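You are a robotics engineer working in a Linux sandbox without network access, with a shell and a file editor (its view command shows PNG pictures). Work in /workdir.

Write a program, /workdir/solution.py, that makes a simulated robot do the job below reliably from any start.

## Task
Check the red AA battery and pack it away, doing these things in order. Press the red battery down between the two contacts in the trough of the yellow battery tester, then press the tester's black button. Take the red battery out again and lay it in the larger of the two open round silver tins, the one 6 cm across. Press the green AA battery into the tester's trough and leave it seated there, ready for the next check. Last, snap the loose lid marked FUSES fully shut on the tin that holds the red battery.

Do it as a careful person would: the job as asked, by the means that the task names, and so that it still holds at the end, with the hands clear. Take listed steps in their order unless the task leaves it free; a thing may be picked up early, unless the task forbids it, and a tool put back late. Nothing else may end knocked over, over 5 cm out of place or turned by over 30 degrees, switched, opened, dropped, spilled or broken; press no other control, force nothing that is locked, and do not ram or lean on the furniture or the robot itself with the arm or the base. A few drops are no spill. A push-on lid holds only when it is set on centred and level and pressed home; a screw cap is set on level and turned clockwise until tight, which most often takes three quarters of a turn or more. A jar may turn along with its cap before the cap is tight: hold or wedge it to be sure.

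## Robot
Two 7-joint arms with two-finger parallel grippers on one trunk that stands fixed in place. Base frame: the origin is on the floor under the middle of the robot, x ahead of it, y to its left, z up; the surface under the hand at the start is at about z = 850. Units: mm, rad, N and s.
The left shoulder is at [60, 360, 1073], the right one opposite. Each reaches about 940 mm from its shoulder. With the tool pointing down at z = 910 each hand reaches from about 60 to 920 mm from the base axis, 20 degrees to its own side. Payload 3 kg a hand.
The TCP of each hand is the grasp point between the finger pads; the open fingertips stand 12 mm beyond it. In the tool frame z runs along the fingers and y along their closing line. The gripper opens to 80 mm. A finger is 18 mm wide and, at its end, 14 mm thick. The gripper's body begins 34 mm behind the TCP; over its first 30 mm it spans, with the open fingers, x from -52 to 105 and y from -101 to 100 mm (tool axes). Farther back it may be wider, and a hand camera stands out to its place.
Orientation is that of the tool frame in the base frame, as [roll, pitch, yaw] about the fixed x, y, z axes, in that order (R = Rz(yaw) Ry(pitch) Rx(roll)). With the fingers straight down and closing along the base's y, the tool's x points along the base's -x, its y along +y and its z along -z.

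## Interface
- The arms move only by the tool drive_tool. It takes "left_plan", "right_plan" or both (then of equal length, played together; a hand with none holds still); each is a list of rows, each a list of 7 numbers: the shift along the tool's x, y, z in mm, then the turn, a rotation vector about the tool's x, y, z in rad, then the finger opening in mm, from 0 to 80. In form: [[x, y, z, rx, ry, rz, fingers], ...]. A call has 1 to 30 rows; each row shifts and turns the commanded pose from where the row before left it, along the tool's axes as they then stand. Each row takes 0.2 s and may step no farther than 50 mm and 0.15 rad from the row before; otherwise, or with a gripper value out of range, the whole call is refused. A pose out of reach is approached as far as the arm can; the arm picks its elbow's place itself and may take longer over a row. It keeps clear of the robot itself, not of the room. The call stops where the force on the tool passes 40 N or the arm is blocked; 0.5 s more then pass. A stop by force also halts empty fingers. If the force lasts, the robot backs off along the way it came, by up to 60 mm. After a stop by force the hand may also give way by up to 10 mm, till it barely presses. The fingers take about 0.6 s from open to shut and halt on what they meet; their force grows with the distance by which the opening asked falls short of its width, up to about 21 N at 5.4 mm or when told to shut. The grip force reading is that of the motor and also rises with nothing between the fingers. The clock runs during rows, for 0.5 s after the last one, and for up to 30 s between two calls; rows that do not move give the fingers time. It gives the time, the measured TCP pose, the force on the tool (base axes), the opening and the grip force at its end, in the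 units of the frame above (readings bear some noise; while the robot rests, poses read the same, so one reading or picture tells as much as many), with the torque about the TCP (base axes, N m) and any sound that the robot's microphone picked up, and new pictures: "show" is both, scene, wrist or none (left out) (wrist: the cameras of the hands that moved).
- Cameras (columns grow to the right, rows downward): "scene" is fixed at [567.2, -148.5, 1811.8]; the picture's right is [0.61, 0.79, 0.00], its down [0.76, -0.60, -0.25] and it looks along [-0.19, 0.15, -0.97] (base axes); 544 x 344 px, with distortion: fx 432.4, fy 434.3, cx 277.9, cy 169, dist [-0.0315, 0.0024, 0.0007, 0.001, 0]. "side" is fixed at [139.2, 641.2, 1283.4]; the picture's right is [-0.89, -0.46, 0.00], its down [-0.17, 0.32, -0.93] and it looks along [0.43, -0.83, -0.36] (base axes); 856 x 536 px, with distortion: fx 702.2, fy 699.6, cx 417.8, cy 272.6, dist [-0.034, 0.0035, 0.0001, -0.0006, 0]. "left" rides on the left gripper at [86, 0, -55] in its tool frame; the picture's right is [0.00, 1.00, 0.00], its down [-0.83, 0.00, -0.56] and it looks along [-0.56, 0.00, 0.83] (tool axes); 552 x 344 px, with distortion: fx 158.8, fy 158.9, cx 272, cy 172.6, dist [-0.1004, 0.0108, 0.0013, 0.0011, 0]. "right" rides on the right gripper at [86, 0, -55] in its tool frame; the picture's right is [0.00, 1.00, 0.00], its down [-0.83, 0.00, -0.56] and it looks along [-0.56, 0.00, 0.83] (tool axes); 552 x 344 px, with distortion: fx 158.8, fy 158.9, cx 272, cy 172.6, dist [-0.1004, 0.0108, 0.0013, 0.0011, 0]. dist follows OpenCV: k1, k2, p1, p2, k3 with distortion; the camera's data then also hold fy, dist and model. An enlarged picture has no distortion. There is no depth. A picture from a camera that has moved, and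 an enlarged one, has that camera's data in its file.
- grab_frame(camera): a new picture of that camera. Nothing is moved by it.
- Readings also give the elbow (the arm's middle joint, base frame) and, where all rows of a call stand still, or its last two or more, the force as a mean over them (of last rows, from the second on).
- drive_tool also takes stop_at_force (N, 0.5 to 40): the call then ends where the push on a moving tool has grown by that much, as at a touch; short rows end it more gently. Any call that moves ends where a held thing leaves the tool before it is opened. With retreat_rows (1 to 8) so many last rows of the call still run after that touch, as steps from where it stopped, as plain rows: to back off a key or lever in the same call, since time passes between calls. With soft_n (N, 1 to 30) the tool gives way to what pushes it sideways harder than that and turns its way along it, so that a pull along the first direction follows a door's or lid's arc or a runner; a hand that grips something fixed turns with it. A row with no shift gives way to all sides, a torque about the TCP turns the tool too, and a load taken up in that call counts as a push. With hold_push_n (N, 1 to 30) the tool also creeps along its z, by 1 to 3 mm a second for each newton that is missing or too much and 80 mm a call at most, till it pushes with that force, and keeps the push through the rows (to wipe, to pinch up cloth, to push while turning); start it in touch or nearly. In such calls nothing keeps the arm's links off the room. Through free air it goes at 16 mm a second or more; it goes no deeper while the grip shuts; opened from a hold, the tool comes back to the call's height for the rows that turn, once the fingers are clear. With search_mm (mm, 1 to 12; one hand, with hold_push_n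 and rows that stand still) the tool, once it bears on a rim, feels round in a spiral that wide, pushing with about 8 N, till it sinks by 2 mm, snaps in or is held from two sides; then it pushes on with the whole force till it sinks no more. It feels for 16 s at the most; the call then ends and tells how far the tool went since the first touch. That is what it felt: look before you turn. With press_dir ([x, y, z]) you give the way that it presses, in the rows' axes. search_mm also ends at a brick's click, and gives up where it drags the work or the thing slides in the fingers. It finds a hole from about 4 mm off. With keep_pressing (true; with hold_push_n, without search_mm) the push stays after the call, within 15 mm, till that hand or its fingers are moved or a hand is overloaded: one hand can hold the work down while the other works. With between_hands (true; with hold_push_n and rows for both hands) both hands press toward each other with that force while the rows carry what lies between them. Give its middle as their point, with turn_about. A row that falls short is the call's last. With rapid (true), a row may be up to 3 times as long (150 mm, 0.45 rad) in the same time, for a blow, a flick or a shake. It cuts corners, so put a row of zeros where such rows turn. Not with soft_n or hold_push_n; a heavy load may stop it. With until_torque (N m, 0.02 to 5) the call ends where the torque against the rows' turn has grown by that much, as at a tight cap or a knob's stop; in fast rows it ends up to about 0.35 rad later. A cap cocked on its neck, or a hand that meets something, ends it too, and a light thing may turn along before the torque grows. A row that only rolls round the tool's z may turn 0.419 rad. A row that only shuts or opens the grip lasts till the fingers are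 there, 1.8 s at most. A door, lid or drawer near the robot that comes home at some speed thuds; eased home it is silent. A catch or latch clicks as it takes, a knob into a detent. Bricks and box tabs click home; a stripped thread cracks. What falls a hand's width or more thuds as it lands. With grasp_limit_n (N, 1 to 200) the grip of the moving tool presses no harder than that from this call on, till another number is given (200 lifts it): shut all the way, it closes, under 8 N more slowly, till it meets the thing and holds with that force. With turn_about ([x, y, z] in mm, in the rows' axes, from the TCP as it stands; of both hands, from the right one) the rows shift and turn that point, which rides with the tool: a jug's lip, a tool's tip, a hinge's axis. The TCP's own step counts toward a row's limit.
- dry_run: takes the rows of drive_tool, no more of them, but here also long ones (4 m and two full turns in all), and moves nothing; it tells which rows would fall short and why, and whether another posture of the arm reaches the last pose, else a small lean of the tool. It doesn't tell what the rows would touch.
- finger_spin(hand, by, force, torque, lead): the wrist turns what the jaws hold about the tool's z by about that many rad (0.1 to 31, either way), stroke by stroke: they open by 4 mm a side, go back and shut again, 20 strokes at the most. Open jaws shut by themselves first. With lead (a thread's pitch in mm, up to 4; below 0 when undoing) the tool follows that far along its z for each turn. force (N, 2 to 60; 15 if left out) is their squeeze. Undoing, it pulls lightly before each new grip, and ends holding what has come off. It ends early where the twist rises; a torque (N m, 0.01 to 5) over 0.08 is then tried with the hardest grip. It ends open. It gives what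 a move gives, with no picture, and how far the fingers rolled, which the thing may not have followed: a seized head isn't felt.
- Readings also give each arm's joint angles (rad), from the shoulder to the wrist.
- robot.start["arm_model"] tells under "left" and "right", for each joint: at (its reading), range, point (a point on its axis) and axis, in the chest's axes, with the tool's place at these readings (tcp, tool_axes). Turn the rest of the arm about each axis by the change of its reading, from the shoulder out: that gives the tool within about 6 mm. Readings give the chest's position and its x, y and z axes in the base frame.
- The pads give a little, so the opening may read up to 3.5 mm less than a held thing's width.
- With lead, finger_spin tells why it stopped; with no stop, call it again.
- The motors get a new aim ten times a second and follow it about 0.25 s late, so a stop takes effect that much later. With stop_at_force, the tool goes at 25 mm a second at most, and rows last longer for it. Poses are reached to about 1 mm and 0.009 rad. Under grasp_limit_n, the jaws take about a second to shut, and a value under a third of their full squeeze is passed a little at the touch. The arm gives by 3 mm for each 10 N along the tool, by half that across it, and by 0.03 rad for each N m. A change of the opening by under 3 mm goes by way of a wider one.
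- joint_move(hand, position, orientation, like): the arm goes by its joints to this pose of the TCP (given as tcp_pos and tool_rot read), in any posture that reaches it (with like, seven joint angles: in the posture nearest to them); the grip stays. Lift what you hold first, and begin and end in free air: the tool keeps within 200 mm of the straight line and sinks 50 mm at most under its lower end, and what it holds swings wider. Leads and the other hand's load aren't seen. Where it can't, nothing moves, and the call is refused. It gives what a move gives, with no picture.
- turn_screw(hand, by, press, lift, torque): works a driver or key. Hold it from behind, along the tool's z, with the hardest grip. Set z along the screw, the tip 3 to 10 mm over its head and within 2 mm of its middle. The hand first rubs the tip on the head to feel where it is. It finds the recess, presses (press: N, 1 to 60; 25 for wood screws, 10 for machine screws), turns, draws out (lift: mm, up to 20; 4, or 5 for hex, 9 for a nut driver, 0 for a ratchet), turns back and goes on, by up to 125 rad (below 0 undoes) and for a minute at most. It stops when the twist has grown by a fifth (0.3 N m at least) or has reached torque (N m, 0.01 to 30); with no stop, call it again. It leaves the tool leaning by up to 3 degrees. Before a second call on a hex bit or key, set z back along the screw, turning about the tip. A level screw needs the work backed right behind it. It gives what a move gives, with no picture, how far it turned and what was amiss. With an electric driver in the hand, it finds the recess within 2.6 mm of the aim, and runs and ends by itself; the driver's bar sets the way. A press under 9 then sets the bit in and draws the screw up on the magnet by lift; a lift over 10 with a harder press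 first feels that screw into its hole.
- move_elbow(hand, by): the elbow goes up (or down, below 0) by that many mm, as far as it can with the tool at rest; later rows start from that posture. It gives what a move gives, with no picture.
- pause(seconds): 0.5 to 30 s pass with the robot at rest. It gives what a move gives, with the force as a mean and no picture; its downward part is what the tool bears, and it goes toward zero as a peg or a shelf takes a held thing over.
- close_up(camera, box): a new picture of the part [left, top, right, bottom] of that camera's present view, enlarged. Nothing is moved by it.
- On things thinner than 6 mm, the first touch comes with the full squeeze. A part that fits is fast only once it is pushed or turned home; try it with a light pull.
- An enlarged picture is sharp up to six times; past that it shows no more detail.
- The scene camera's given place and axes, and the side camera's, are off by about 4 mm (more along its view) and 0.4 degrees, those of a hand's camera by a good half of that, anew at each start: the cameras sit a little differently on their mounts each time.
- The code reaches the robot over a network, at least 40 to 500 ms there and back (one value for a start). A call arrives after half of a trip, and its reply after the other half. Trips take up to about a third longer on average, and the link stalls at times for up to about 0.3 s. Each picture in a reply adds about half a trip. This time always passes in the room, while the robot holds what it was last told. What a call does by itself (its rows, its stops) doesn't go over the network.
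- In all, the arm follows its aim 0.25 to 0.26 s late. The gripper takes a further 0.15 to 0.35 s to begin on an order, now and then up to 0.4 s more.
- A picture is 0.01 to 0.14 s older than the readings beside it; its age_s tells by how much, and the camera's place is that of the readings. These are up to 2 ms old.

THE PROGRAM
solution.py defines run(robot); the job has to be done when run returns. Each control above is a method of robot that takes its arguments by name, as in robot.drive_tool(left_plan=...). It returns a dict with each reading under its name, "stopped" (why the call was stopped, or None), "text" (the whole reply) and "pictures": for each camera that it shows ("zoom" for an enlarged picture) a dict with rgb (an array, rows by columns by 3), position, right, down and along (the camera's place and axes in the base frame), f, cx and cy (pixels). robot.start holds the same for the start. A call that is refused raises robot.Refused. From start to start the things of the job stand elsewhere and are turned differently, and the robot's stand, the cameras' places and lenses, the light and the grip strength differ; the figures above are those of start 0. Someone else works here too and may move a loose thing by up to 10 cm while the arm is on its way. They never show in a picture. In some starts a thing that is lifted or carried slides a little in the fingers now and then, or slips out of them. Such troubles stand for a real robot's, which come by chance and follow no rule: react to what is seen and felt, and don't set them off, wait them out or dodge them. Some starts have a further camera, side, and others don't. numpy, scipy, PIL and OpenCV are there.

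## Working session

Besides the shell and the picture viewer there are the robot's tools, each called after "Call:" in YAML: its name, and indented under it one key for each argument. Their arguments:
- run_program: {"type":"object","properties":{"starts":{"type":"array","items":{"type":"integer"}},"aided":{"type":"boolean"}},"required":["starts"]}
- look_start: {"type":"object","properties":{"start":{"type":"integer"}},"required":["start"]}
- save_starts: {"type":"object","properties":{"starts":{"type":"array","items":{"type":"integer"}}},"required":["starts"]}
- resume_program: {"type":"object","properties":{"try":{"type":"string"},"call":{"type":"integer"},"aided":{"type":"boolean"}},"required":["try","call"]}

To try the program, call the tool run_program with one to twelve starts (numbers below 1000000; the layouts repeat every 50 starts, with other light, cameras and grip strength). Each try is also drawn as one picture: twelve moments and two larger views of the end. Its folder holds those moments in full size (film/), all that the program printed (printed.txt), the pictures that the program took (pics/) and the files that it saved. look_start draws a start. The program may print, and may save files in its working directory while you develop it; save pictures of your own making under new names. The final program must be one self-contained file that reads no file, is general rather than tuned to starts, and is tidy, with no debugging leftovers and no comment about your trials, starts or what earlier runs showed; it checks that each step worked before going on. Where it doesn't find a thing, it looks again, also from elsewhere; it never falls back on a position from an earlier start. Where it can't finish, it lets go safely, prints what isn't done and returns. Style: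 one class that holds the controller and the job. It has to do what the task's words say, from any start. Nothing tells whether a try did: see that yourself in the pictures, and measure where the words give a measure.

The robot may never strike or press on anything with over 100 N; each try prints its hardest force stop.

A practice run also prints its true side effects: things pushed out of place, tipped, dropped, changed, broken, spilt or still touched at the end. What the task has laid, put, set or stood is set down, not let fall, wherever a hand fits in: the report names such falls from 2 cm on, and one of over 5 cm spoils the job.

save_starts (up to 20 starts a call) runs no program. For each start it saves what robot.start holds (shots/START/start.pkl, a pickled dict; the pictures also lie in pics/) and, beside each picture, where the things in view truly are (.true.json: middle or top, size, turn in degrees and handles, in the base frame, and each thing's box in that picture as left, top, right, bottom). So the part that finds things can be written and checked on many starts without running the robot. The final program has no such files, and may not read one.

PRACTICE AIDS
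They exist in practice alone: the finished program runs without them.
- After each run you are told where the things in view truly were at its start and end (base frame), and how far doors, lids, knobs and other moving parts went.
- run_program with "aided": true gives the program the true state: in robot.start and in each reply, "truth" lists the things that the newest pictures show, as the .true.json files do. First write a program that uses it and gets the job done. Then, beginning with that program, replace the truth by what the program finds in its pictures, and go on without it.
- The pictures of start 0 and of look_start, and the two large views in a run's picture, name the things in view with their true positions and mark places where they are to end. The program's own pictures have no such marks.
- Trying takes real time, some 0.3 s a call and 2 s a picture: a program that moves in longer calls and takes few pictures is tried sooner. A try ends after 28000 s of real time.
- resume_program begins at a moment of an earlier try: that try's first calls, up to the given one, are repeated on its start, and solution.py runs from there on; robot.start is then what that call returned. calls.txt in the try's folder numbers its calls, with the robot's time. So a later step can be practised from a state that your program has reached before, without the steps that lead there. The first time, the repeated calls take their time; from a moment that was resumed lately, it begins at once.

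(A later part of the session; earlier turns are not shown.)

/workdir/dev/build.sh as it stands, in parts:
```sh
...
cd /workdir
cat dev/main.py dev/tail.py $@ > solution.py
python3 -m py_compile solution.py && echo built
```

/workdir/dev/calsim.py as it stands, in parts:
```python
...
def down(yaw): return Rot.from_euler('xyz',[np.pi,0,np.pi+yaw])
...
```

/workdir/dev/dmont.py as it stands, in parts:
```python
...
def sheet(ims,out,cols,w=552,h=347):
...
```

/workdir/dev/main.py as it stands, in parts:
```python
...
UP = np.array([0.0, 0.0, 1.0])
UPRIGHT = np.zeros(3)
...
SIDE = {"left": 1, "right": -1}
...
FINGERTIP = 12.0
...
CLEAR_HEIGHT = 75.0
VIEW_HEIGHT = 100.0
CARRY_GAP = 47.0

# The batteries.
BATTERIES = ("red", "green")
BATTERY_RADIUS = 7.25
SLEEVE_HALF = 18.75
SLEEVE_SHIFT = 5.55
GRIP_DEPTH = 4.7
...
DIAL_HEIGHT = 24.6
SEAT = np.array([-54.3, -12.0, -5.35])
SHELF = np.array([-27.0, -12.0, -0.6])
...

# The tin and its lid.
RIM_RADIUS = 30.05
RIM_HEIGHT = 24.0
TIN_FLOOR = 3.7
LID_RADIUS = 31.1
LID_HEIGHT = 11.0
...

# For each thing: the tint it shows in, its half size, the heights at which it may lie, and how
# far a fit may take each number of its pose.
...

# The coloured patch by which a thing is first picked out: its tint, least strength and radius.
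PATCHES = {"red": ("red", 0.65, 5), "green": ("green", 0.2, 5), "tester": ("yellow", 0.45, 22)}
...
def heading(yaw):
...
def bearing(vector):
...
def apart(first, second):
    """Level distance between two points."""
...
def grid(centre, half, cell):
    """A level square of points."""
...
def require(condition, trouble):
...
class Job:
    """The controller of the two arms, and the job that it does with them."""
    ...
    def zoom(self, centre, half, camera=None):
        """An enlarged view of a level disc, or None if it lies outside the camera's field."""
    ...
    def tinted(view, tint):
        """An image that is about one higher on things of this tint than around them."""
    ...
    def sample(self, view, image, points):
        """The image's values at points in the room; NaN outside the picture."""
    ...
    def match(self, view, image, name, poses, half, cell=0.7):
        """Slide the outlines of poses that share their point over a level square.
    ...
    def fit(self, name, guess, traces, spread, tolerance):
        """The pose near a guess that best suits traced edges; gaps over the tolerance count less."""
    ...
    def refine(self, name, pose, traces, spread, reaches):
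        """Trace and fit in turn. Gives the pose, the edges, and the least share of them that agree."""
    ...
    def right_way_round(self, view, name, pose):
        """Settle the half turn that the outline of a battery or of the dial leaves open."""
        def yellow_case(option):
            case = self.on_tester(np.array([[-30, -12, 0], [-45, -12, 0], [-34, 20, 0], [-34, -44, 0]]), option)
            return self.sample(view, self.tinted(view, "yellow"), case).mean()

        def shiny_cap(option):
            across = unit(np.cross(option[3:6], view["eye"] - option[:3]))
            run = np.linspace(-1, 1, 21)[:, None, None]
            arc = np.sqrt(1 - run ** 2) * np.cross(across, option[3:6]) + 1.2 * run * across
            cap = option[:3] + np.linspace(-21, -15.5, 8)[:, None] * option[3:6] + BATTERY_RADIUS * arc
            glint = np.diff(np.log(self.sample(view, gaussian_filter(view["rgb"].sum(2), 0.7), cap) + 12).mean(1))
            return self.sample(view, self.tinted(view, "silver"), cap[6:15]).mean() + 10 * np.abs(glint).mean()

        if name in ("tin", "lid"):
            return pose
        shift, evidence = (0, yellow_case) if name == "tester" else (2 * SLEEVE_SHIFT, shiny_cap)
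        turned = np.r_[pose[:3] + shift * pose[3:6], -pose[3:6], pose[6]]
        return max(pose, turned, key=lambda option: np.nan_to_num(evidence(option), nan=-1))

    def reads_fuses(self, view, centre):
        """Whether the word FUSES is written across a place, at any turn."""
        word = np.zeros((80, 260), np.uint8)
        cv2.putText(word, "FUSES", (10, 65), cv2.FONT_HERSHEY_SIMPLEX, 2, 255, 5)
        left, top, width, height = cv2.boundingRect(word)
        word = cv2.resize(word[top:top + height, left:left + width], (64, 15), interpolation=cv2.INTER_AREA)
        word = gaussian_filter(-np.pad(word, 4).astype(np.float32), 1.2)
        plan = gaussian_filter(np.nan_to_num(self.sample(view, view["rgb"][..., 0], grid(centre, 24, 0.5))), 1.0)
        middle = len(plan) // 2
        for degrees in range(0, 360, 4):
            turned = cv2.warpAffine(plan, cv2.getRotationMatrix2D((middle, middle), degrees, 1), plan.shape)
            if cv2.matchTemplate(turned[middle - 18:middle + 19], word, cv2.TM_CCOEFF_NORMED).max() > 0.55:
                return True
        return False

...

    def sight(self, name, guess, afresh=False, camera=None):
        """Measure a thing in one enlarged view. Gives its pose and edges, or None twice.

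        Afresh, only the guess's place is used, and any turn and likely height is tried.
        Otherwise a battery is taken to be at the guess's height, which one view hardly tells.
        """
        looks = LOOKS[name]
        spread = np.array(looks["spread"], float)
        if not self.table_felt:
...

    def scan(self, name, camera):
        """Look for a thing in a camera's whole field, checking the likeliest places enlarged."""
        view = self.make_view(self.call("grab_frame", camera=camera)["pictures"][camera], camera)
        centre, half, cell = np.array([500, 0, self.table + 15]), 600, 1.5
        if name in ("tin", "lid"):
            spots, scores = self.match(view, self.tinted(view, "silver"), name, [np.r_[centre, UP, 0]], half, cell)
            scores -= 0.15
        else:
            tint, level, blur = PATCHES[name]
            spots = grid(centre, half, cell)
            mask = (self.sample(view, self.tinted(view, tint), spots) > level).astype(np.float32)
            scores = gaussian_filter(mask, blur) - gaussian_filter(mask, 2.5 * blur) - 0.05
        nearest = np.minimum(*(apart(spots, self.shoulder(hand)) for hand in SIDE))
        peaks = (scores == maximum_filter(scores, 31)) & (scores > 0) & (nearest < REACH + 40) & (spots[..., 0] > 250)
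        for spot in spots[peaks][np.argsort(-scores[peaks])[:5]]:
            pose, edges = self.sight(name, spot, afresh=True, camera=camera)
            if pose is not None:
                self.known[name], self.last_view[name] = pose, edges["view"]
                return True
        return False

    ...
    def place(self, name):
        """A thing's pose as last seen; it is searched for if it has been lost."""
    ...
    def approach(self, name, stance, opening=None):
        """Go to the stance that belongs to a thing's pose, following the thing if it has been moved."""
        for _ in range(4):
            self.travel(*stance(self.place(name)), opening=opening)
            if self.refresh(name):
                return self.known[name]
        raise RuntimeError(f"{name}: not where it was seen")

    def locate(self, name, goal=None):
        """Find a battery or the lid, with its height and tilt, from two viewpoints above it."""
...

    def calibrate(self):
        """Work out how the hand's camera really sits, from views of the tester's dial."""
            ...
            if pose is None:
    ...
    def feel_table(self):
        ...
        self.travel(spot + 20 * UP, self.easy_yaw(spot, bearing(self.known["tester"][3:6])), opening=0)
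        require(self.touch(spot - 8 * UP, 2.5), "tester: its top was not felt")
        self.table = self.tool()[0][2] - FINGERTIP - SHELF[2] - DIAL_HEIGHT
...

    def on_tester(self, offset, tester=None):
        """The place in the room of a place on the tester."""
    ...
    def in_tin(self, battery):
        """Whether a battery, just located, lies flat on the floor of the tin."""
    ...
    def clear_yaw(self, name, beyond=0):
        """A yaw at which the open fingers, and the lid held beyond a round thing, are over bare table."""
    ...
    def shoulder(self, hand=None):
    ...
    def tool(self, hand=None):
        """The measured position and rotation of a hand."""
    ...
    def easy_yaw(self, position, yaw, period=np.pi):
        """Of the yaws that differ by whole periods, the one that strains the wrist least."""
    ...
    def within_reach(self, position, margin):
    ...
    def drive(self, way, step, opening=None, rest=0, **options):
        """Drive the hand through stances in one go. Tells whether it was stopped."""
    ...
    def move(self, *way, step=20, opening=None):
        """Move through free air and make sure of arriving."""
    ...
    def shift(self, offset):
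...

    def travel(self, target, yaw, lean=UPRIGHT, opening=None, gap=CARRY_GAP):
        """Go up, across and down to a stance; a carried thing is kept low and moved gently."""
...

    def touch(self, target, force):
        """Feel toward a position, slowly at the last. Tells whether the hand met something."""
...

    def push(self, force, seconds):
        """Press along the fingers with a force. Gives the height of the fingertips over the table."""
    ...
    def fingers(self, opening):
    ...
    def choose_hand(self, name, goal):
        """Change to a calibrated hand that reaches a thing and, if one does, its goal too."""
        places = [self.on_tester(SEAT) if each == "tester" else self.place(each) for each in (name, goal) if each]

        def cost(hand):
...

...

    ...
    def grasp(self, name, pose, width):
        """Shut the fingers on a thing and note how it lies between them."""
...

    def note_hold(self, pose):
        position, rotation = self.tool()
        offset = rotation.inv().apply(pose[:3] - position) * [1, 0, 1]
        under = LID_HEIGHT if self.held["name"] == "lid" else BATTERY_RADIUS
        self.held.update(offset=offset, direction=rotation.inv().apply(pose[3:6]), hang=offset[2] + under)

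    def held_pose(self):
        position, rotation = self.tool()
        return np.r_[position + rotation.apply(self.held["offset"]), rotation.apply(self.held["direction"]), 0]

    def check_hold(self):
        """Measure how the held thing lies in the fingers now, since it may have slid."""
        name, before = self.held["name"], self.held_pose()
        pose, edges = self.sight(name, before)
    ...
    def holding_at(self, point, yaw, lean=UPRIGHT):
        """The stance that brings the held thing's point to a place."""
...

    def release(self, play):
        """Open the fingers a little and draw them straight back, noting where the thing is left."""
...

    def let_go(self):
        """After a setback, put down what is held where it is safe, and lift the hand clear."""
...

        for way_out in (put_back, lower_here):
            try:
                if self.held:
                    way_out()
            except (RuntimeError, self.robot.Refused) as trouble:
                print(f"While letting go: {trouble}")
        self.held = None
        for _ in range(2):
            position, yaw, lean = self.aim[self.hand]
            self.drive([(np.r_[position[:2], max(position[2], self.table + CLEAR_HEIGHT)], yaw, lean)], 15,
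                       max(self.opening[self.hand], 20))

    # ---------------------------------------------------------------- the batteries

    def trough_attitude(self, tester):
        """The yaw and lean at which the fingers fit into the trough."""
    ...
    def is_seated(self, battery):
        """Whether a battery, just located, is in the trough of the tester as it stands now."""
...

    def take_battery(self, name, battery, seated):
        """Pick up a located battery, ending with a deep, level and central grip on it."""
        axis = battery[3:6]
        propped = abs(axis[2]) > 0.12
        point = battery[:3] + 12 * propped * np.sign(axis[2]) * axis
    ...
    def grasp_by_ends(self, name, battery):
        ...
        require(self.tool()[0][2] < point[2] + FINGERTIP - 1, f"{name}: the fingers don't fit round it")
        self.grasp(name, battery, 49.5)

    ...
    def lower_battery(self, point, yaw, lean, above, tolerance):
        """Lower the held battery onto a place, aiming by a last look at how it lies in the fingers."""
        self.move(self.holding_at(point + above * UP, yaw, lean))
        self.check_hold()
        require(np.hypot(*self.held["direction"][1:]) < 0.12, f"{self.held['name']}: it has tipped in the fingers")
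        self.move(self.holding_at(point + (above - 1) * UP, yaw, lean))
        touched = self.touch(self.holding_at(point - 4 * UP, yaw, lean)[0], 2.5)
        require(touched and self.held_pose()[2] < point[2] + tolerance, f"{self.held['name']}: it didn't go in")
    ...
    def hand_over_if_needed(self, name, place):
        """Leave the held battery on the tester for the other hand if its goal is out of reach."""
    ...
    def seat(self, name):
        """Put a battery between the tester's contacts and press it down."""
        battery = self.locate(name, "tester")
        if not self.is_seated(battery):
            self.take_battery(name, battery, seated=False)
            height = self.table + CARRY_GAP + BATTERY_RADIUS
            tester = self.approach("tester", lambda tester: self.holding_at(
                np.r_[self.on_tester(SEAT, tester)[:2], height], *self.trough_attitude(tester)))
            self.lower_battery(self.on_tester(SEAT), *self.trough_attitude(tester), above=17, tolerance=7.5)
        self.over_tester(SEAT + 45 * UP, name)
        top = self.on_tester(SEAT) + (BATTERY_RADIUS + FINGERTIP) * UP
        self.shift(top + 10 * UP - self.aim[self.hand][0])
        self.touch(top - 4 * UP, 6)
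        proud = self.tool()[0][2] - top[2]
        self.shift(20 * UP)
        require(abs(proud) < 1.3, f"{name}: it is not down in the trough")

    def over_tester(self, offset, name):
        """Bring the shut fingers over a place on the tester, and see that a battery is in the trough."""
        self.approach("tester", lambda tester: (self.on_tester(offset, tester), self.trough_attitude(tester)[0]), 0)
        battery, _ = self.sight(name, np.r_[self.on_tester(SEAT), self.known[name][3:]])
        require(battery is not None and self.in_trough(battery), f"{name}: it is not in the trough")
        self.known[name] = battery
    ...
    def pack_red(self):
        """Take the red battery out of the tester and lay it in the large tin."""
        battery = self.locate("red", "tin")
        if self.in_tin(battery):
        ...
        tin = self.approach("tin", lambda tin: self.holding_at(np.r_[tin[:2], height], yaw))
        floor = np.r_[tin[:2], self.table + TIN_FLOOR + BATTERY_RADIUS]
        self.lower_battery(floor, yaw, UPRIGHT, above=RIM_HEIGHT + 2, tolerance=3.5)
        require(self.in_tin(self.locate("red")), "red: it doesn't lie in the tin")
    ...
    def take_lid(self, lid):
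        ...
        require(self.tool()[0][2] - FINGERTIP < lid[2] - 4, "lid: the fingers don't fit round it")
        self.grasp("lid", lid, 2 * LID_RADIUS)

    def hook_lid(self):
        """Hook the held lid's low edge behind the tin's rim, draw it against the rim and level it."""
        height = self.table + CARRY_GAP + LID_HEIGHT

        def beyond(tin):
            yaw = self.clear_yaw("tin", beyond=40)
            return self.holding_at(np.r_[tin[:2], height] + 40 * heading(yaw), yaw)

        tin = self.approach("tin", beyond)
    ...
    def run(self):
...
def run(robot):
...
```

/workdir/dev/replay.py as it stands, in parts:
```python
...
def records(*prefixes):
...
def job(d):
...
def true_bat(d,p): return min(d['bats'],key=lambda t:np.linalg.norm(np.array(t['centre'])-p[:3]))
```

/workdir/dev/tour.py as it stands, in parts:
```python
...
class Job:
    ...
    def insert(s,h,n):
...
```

```bash
cd /workdir; grep -A16 "DROP ('red', 'tin')" runs/019_start14/log.txt | grep "sight\|stereo" | cut -c1-180; grep -A22 "DROP ('lid'" runs/019_start11/log.txt | grep "sight\|stereo" | cut -c1-180;  python3 - <<'EOF'
import sys; sys.path.insert(0,'dev')
from replay import *
ims=[]
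for run,name in(('019_start14','red'),('019_start11','lid'),('019_start13','lid'),('019_start60','lid')):
    R=[d for d in records(run) if d['name']==name]
    t=R[-1]['truth']['fuse tin lid'] if name=='lid' else true_bat(R[-1],R[-1]['truth']['fuse tin']['centre']); print(run,t['centre'],t['tilt'],t['yaw'],t.get('foot_top_z'))
    R=[d for d in R if apart(d['guess'],np.array(t['centre']))<25 and 'locate' in d['chain'] and (name=='red' or d['truth']['fuse tin lid']['tilt']>3)]
    R=R[-40:] if name=='red' else R
    for d in R[:2]: ims.append((f"{run[4:]} {d['n']}",cv2.imread(d['file'])[...,::-1]))
sheet(ims,'dev/m1.png',4,400,252)
EOF
```

```text
111    sight pack_red>locate>choose_hand>place>scan red afresh left NONE at [ 725.  -123.   864.9] 0.32 
112    sight pack_red>locate>choose_hand>place>scan red afresh left NONE at [ 476.  -135.   864.9] 0.62 
115    sight pack_red>locate>choose_hand>place>scan red afresh left NONE at [ 765.5 -141.   864.9] 0.47 
116    sight pack_red>locate>choose_hand>place>scan red afresh left [ 486.02 -132.13  861.5     0.95    0.28   -0.15    0.25] 1.0 dT [ 0.02 -4.13 -9.5 ] dyaw 7.3 tilt 152
118    sight pack_red>locate red afresh  NONE at [ 486.02 -132.13  861.5 ] 0.55 
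120    sight pack_red>locate>choose_hand>place>scan red afresh left NONE at [ 803.  -130.5  864.9] 0.43 
121    sight pack_red>locate>choose_hand>place>scan red afresh left NONE at [ 494.  -127.5  864.9] 0.58 
122    sight pack_red>locate>choose_hand>place>scan red afresh left NONE at [ 726.5 -129.   864.9] 0.5 
221    sight shut_tin>locate>choose_hand>place>scan lid afresh left NONE at [ 525.5 -126.   865.3] 0.74 
222    sight shut_tin>locate>choose_hand>place>scan lid afresh left NONE at [ 566.  -124.5  865.3] 0.72 
223    sight shut_tin>locate>choose_hand>place>scan lid afresh left NONE at [719.   -4.5 865.3] -1 
224    sight shut_tin>locate>choose_hand>place>scan lid afresh left NONE at [614.   72.  865.3] 0.33 
225    sight shut_tin>locate>choose_hand>place>scan lid afresh left NONE at [710.  -48.  865.3] -1 
228    sight shut_tin>locate>choose_hand>place>scan lid afresh left NONE at [ 524.  -124.5  865.3] 0.72 
229    sight shut_tin>locate>choose_hand>place>scan lid afresh left NONE at [ 566.  -120.   865.3] 0.72 
230    sight shut_tin>locate>choose_hand>place>scan lid afresh left NONE at [380.  -25.5 865.3] -1 
231    sight shut_tin>locate>choose_hand>place>scan lid afresh left NONE at [ 405.5 -340.5  865.3] 0.31 
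232    sight shut_tin>locate>choose_hand>place>scan lid afresh left NONE at [720.5  -4.5 865.3] -1 
235    sight shut_tin>locate>choose_hand>place>scan lid afresh left NONE at [608.   91.5 865.3] 0.38 
236    sight shut_tin>locate>choose_hand>place>scan lid afresh left [ 571.21 -120.43  877.52    0.28   -0.01    0.96   -0.  ] 0.92 dT [ 2.21 -0.43  8.52]
238    sight shut_tin>locate lid afresh  NONE at [ 571.21 -120.43  877.52] 0.74 
019_start14 [486.0, -128.0, 871.0] 152 9.0 [852.0, 889.0]
019_start11 [569.0, -120.0, 869.0] 27 -83.0 [850.0, 889.0]
019_start13 [498.0, -116.0, 871.0] 30 -65.0 [843.0, 898.0]
019_start60 [465.0, -84.0, 871.0] 30 -94.0 [844.0, 897.0]
```

View /workdir/dev/m1.png

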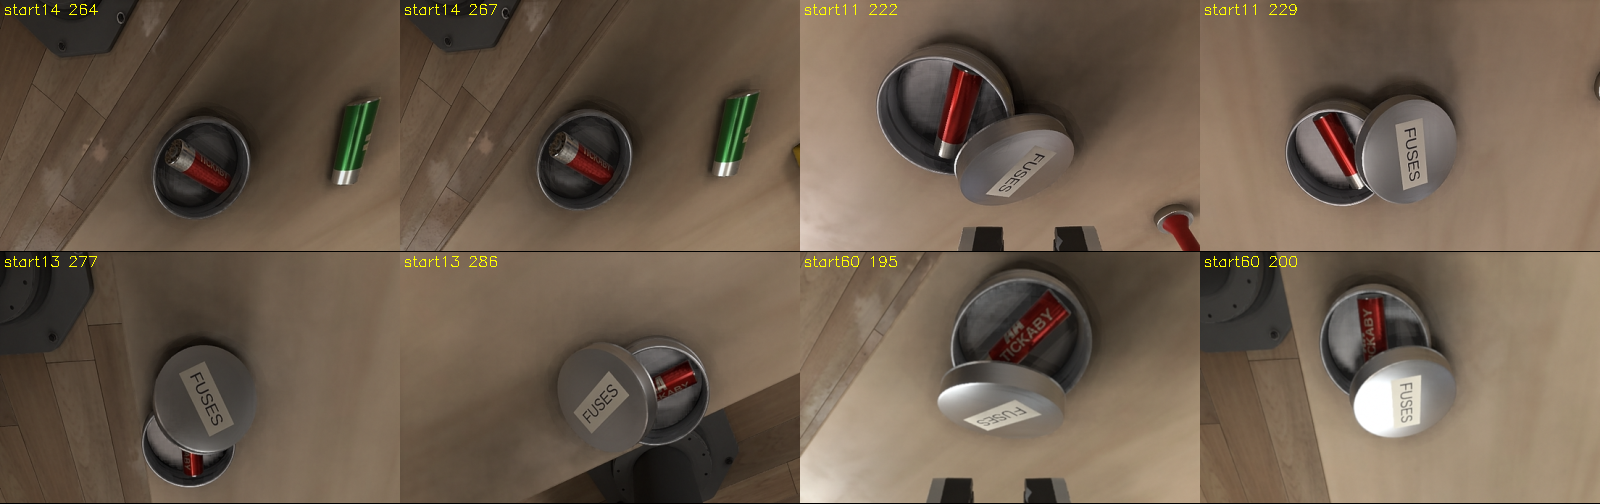

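```bash
cd /workdir; cp dev/main.py dev/main_v1.py; python3 - <<'EOF'
s=open('dev/main.py').read()
def rep(a,b):
    global s
    assert s.count(a)==1,(a,s.count(a))
    s=s.replace(a,b)
def between(a,b,new):
    global s
    i=s.index(a); j=s.index(b,i); s=s[:i]+new+s[j:]

rep('''CARRY_GAP = 47.0
''','''BATTERY_GAP = 35.0
LID_GAP = 47.0
''')
rep('''BATTERY_RADIUS = 7.25
''','''BATTERY_RADIUS = 7.25
BATTERY_HALF = 25.0
''')
between('# For each thing: the tint','# The coloured patch','''# For each thing: the tint it shows in, its half size, the heights at which it may lie level, the
# heights and tilts at which it may lie propped, the step in which turns are tried, and how far a
# fit may take each number of its pose.
BATTERY_LOOKS = {"size": 26, "levels": (7.25, 19.25, 31.25), "props": ((20, 0.45),), "step": 0.1,
                 "spread": (3, 3, 3, 0.1, 0.1, 0.05, 0.4)}
LOOKS = {
    "red": {"tint": "red", **BATTERY_LOOKS},
    "green": {"tint": "green", **BATTERY_LOOKS},
    "tester": {"tint": "white", "size": 34, "levels": (DIAL_HEIGHT,), "props": (), "step": 0.06,
               "spread": (3, 3, 0, 0.05, 0.05, 0, 0.1)},
    "tin": {"tint": "silver", "size": 32, "levels": (RIM_HEIGHT,), "props": (), "step": 0.4,
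            "spread": (3, 3, 0, 0, 0, 0, 0.1)},
    "lid": {"tint": "silver", "size": 32, "levels": (11, 26, 35), "props": ((24, 0.5), (28, 0.22)), "step": 0.4,
            "spread": (3, 3, 3, 0.1, 0.1, 0, 0.02)},
}

''')
rep('''BATTERIES = ("red", "green")
''','''BATTERIES = ("red", "green")
''')
rep('''# The tin and its lid.
''','''# The tin and its lid.
DISCS = ("tin", "lid")
''')
s=s.replace('name in ("tin", "lid")','name in DISCS')
rep('''    def reads_fuses(self, view, centre):
        """Whether the word FUSES is written across a place, at any turn."""''','''    def reads_fuses(self, view, pose):
        """Whether the word FUSES is written across a disc, at any turn."""''')
rep('''        plan = gaussian_filter(np.nan_to_num(self.sample(view, view["rgb"][..., 0], grid(centre, 24, 0.5))), 1.0)
''','''        face = pose[:3] + grid(np.zeros(3), 24, 0.5) @ Rotation.align_vectors([UP], [pose[3:6]])[0].as_matrix()
        plan = gaussian_filter(np.nan_to_num(self.sample(view, view["rgb"][..., 0], face)), 1.0)
''')
between('    def sight(self','    def scan(self','''    def likely_poses(self, name, place, height, tilt):
        """The ways in which a thing may lie at a place, at one height and tilt."""
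        turns = np.arange(0, 2 * np.pi if tilt else np.pi, LOOKS[name]["step"])
        if name in DISCS:
            turns, tilt = turns if tilt else [0], np.pi / 2 - tilt
        return [np.r_[place[:2], self.table + height, np.cos(tilt) * heading(turn) + np.sin(tilt) * UP, 0]
                for turn in turns]

    def sight(self, name, guess, afresh=False, camera=None):
        """Measure a thing in one enlarged view. Gives its pose and edges, or None twice.

        Afresh, only the guess's place is used, and the thing is tried level, then propped.
        Otherwise a battery is taken to be at the guess's height, which one view hardly tells.
        """
        looks = LOOKS[name]
        half = looks["size"] + (45 if afresh else 22)
        view = self.zoom(guess[:3], half, camera)
        if view is None:
            return None, None
        image = self.tinted(view, looks["tint"])
        spread = np.array(looks["spread"], float)
        if not self.table_felt:
            spread[2] = 10
        if afresh:
            doubts = (-20, 0, 20) if name == "tester" and not self.table_felt else (0,)
            level = [(height + doubt, 0) for height in looks["levels"] for doubt in doubts]
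            rounds = [[self.likely_poses(name, guess, *rest) for rest in rests] for rests in (level, looks["props"])]
        else:
            spread[2] *= name not in BATTERIES
            heights = guess[2] - np.array((0, 2, 4, 6) if name == "lid" else (0,))
            heights = [self.table + looks["levels"][0]] if name in ("tester", "tin") and self.table_felt else heights
            rounds = [[[np.r_[guess[:2], height, guess[3:]]] for height in heights]]
        for groups in filter(None, rounds):
            poses, scores = max((self.match(view, image, name, group, half) for group in groups),
                                key=lambda result: result[1].max())
            pose = poses.reshape(-1, 7)[scores.argmax()]
            if scores.max() < 0.25:
                continue
            if afresh:
                pose = self.right_way_round(view, name, pose)
            pose, (edges,), share = self.refine(name, pose, [{"view": view, "image": image}], spread, (4, 2, 1))
            if not afresh and share >= 0.55:
                return pose, edges
            if share >= 0.68 and (name not in DISCS or self.reads_fuses(view, pose) == (name == "lid")):
                return pose, edges
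        return None, None

''')
between('        for _ in range(4):\n            self.choose_hand(name, goal)','    def calibrate','''        for turn in (0, -1.4, 1.2, -2.4):
            self.choose_hand(name, goal)
            pose, traces = self.known.pop(name), []
            yaw = bearing(pose[:3] - self.shoulder()) + turn * SIDE[self.hand]
            above = np.r_[pose[:2], self.table + VIEW_HEIGHT] + 55 * heading(yaw)
            for aside in (-28, 28):
                self.travel(self.within_reach(above + aside * heading(yaw + np.pi / 2), 10), yaw, opening=80)
                seen, edges = self.sight(name, pose) if traces else (None, None)
                if seen is None:
                    seen, edges = self.sight(name, pose, afresh=True)
                if seen is None or traces and seen[3:6] @ pose[3:6] < 0:
                    break
                pose, traces = seen, traces + [edges]
            else:
                spread = np.array(LOOKS[name]["spread"])
                pose = self.fit(name, pose, traces, 3 * spread, 10)
                pose, traces, share = self.refine(name, pose, traces, spread, (2, 1))
                if share > 0.55 and pose[2] > self.table + 3:
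                    self.known[name], self.last_view[name] = pose, traces[0]["view"]
                    return pose
        raise RuntimeError(f"{name}: not seen clearly")

''')
rep('self.touch(spot - 8 * UP, 2.5)','self.touch(spot - 12 * UP, 2.5)')
between('    def travel(self','    def touch(self','''    def travel(self, target, yaw, lean=UPRIGHT, via=(), opening=None):
        """Go up, across and down to a stance; a carried thing is kept low and moved gently."""
        position, *attitude = self.aim[self.hand]
        safe = self.carry_height() if self.held else self.table + CLEAR_HEIGHT
        way = [(np.r_[position[:2], safe], *attitude)] if position[2] < safe - 3 else []
        way += [(np.r_[place[:2], max(target[2], safe)], yaw, lean) for place in (*via, target)]
        if target[2] < safe - 0.1:
            way.append((target, yaw, lean))
        self.move(*way, step=20 if self.held else 45, opening=opening)

''')
rep('''        places = [self.on_tester(SEAT) if each == "tester" else self.place(each) for each in (name, goal) if each]
''','''        places = [self.place(name)]
        if goal in self.known:
            places.append(self.on_tester(SEAT) if goal == "tester" else self.known[goal])
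''')
between('    def note_hold(self','    def held_pose','''    def note_hold(self, pose):
        position, rotation = self.tool()
        self.held.update(offset=rotation.inv().apply(pose[:3] - position) * [1, 0, 1],
                         direction=rotation.inv().apply(pose[3:6]))

    def carry_height(self):
        """The hand's height at which the lowest point of the held thing passes over the work."""
        depth, direction = self.held["offset"][2], self.held["direction"]
        if self.held["name"] == "lid":
            return self.table + LID_GAP + depth + LID_HEIGHT + LID_RADIUS * np.hypot(*direction[:2])
        return self.table + BATTERY_GAP + depth + BATTERY_RADIUS + BATTERY_HALF * abs(direction[2])

''')
between('    def release(self','    def let_go','''    def holding_over(self, place, yaw, lean=UPRIGHT):
        """The stance that carries the held thing over a place."""
        return np.r_[self.holding_at(place[:3], yaw, lean)[0][:2], self.carry_height()], yaw, lean

    def release(self, play):
        """Open the fingers a little and draw them straight back, noting where the thing is left."""
        name, opening = self.held["name"], self.held["width"] + play
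        self.known[name], self.held = self.held_pose(), None
        self.fingers(opening)
        self.shift(self.tool()[1].apply([0, 0, -30]))

    def set_down(self, surface, yaw):
        """Carry the held thing to a place on a level surface and lower it till it rests there."""
        height = LID_HEIGHT if self.held["name"] == "lid" else BATTERY_RADIUS
        self.travel(*self.holding_over(surface, yaw))
        felt = self.touch(self.holding_at(surface + (height - 5) * UP, yaw)[0], 2)
        require(felt, "nothing was felt under the held thing")

    def to_shelf(self):
        """Rest the held battery on the tester's top, parallel to the trough."""
        shelf = self.on_tester(SHELF)
        lengthwise = abs(self.held["direction"][1]) < 0.7
        self.set_down(shelf, self.easy_yaw(shelf, bearing(self.known["tester"][3:6]) + lengthwise * np.pi / 2))

''')
between('        for _ in range(2):\n            position, yaw, lean = self.aim[self.hand]\n            self.drive','    # ---------------------------------------------------------------- the batteries','''
    def lift_clear(self):
        """Raise the empty hand with its fingers open."""
        for _ in range(3):
            position, yaw, lean = self.aim[self.hand]
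            clear = np.r_[position[:2], max(position[2], self.table + CLEAR_HEIGHT)]
            if not self.drive([(clear, yaw, lean)], 15, max(self.opening[self.hand], 20)):
                return

''')
rep('''        for way_out in (put_back, lower_here):
            try:
                if self.held:
                    way_out()
            except (RuntimeError, self.robot.Refused) as trouble:
                print(f"While letting go: {trouble}")
        self.held = None
''','''        def open_up():
            self.held = None
            self.lift_clear()

        for way_out in (put_back, lower_here, open_up):
            try:
                if self.held or way_out is open_up:
                    way_out()
            except (RuntimeError, self.robot.Refused) as trouble:
                print(f"While letting go: {trouble}")
''')
rep('''    def take_battery(self, name, battery, seated):
        """Pick up a located battery, ending with a deep, level and central grip on it."""
        axis = battery[3:6]
''','''    def take_battery(self, name, battery):
        """Pick up a located battery, ending with a deep, level and central grip on it."""
        axis, seated = battery[3:6], self.is_seated(battery)
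''')
rep('self.grasp(name, battery, 49.5)','self.grasp(name, battery, 2 * BATTERY_HALF - 0.5)')
rep('''        self.move(self.holding_at(point + above * UP, yaw, lean))
        self.check_hold()
        require(np.hypot(*self.held["direction"][1:]) < 0.12, f"{self.held['name']}: it has tipped in the fingers")
        self.move(self.holding_at(point + (above - 1) * UP, yaw, lean))
''','''        self.move(self.holding_at(point + (above + 1) * UP, yaw, lean))
        self.check_hold()
        require(np.hypot(*self.held["direction"][1:]) < 0.12, f"{self.held['name']}: it has tipped in the fingers")
        self.move(self.holding_at(point + above * UP, yaw, lean))
''')
between('        """Put a battery between the tester','    def over_tester','''        """Put a battery between the tester's contacts and press it down."""
        def over_trough(tester):
            # It is brought in end first, so that it wouldn't roll off the tester's edge if it fell.
            seat, run = self.on_tester(SEAT, tester), np.cross(UP, tester[3:6])
            away = self.tool()[0] - seat
            via = [seat + 70 * np.sign(away @ run) * run] if np.linalg.norm(away[:2]) > 50 else []
            return *self.holding_over(seat, *self.trough_attitude(tester)), via

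        self.place("tester")
        self.take_battery(name, self.locate(name, "tester"))
        tester = self.approach("tester", over_trough)
        self.lower_battery(self.on_tester(SEAT), *self.trough_attitude(tester), above=16, tolerance=7.5)
        self.over_tester(SEAT + 45 * UP, name)
        top = self.on_tester(SEAT) + BATTERY_RADIUS * UP
        self.shift(top + (FINGERTIP + 8) * UP - self.aim[self.hand][0])
        self.touch(top + (FINGERTIP - 4) * UP, 3)
        height = self.push(10, 1.6)
        self.shift(20 * UP)
        require(abs(self.table + height - top[2]) < 1.5, f"{name}: it is not down in the trough")

''')
between('        battery = self.locate("red", "tin")','        floor = np.r_[tin','''        def over_tin(tin):
            # It keeps to the front of the bench for as long as it can, clear of the taller things behind.
            via = np.r_[min(tin[0], self.tool()[0][0]), tin[1]]
            return *self.holding_over(tin, yaw), [via] * int(apart(via, tin) > 30)

        self.place("tin")
        battery = self.locate("red", "tin")
        if self.in_tin(battery):
            return
        self.take_battery("red", battery)
        self.hand_over_if_needed("red", self.place("tin"))
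        yaw = self.easy_yaw(self.known["tin"], self.aim[self.hand][1], 2 * np.pi)
        tin = self.approach("tin", over_tin)
''')
rep('above=RIM_HEIGHT + 2, tolerance=3.5','above=RIM_HEIGHT + 1, tolerance=3.5')
rep('''        self.grasp("lid", lid, 2 * LID_RADIUS)
''','''        self.grasp("lid", lid, 2 * LID_RADIUS)
        require(not tilted, "lid: put down to be taken afresh")
''')
rep('''        height = self.table + CARRY_GAP + LID_HEIGHT

        def beyond(tin):
            yaw = self.clear_yaw("tin", beyond=40)
            return self.holding_at(np.r_[tin[:2], height] + 40 * heading(yaw), yaw)
''','''        def beyond(tin):
            yaw = self.clear_yaw("tin", beyond=40)
            return self.holding_over(tin[:3] + 40 * heading(yaw), yaw)
''')
open('dev/main.py','w').write(s)
EOF
grep -n 'hang\|CARRY_GAP\|gap=' dev/main.py | grep -v change; cat > dev/t_tilt.py <<'EOF'
from replay import *
from collections import Counter
C=Counter()
for d in records(*sys.argv[1:]):
    if not d['afresh'] or d['name'] in('tester',): continue
    j,v=job(d); p,e=j.sight(d['name'],d['guess'],True); n=d['name']
    if n in BATTERIES: c=np.array(true_bat(d,d['guess'])['centre'],float)
    else: c=np.array(d['truth']['fuse tin'+(' lid' if n=='lid' else '')]['centre'],float)
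    near=apart(c,d['guess'])<35; tilt=n=='lid' and d['truth']['fuse tin lid']['tilt']>5
    res='none' if p is None else 'ok' if apart(p,c)<9 else 'WRONG'
    C[(d['run'][4:] if tilt or (n=='red' and abs(c[2]-871)<1.5) else '',n,'near' if near else 'far','was '+('none' if d['pose'] is None else 'seen'),res)]+=1
    if res=='WRONG' and C['w']<8: C['w']+=1; print(d['run'],d['n'],n,p,c)
for k in sorted(C,key=str): print(k,C[k])
EOF
timeout 550 python3 dev/t_tilt.py 019_start14 019_start11 019_start13 018_start55 018_start59
```

```text
679:        """Change to a calibrated hand that reaches a thing and, if one does, its goal too."""
019_start14 154 red [ 725.57 -129.17  869.08    0.8    -0.03    0.6    -1.6 ] [555. -53. 857.]
019_start14 164 red [ 725.31 -129.03  869.13    0.8    -0.03    0.6    -1.59] [555. -53. 857.]
019_start14 184 red [ 725.39 -129.01  869.02    0.8    -0.03    0.6    -1.58] [555. -53. 857.]
019_start14 258 red [ 725.52 -128.88  869.11    0.8    -0.03    0.6    -1.59] [555. -53. 857.]
019_start14 352 red [ 725.34 -129.06  869.      0.8    -0.04    0.6    -1.58] [555. -53. 857.]
019_start14 364 red [ 725.44 -129.19  869.09    0.8    -0.03    0.6    -1.58] [555. -53. 857.]
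019_start14 394 red [ 725.42 -129.21  868.98    0.8    -0.03    0.6    -1.57] [555. -53. 857.]
('', 'green', 'near', 'was none', 'ok') 1
('', 'green', 'near', 'was seen', 'ok') 20
('', 'lid', 'far', 'was none', 'none') 3
('', 'lid', 'near', 'was seen', 'ok') 12
('', 'red', 'far', 'was none', 'WRONG') 7
('', 'red', 'far', 'was none', 'none') 91
('', 'red', 'far', 'was seen', 'ok') 1
('', 'red', 'near', 'was seen', 'ok') 35
('', 'tin', 'far', 'was none', 'none') 6
('', 'tin', 'near', 'was seen', 'ok') 9
('start11', 'lid', 'far', 'was none', 'none') 116
('start11', 'lid', 'far', 'was none', 'ok') 1
('start11', 'lid', 'near', 'was none', 'none') 1
('start11', 'lid', 'near', 'was none', 'ok') 56
('start11', 'lid', 'near', 'was seen', 'ok') 28
('start13', 'lid', 'far', 'was none', 'none') 305
('start13', 'lid', 'far', 'was none', 'ok') 8
('start13', 'lid', 'near', 'was none', 'none') 15
('start13', 'lid', 'near', 'was none', 'ok') 15
('start13', 'red', 'near', 'was none', 'ok') 2
('start13', 'red', 'near', 'was seen', 'ok') 2
('start14', 'red', 'near', 'was none', 'ok') 56
('start14', 'red', 'near', 'was seen', 'ok') 28
w 7
```

```bash
cd /workdir; cat > dev/t_mag.py <<'EOF'
from replay import *
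from multiprocessing import Pool
def one(d):
    j,v=job(d); out=[]
    def refine(*a):
        r=Job.refine(j,*a); out.append((r[0],r[2])); return r
    j.refine=refine
    p,e=j.sight(d['name'],d['guess'],True)
    if not out: return None
    q,share=out[-1]; c=np.array(true_bat(d,q)['centre'],float)
    return (apart(q,c)<14, len(out), p is not None, share, q[6], q[5], d['run'], d['n'])
if __name__=='__main__':
    D=[d for d in records(*sys.argv[1:]) if d['afresh'] and d['name'] in BATTERIES]
    R=[r for r in Pool(4).map(one,D) if r]
    for real in(True,False):
        for rounds in(1,2):
            S=np.array([r[3:6] for r in R if r[0]==real and r[1]==rounds and r[3]>0.55])
            if len(S): print('real' if real else 'other','round',rounds,len(S),'share',np.percentile(S[:,0],[0,5,50,95,100]),'swell',np.percentile(S[:,1],[0,5,50,95,100]),'pitch',np.percentile(abs(S[:,2]),[0,50,100]))
    print([ (r[6][4:],r[7],round(r[3],2),round(r[4],2)) for r in R if not r[0] and r[2]][:30])
EOF
nproc; OMP_NUM_THREADS=1 timeout 560 python3 dev/t_mag.py 017 018 019
```

```text
2
real round 1 233 share [0.75 0.87 0.93 1.   1.  ] swell [-1.39 -0.98 -0.07  0.33  0.71] pitch [0.   0.02 0.29]
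real round 2 62 share [0.68 0.82 0.87 0.9  0.98] swell [-1.66 -0.74 -0.5  -0.02  0.23] pitch [0.27 0.45 0.51]
other round 2 44 share [0.57 0.57 0.62 0.7  0.72] swell [-1.71 -1.7  -1.56 -0.53  1.65] pitch [0.33 0.59 0.71]
[('start12', 108, np.float64(0.68), np.float64(-1.54)), ('start14', 154, np.float64(0.7), np.float64(-1.6)), ('start14', 164, np.float64(0.68), np.float64(-1.59)), ('start14', 184, np.float64(0.72), np.float64(-1.58)), ('start14', 258, np.float64(0.68), np.float64(-1.59)), ('start14', 352, np.float64(0.7), np.float64(-1.58)), ('start14', 364, np.float64(0.68), np.float64(-1.58)), ('start14', 394, np.float64(0.68), np.float64(-1.57))]
```

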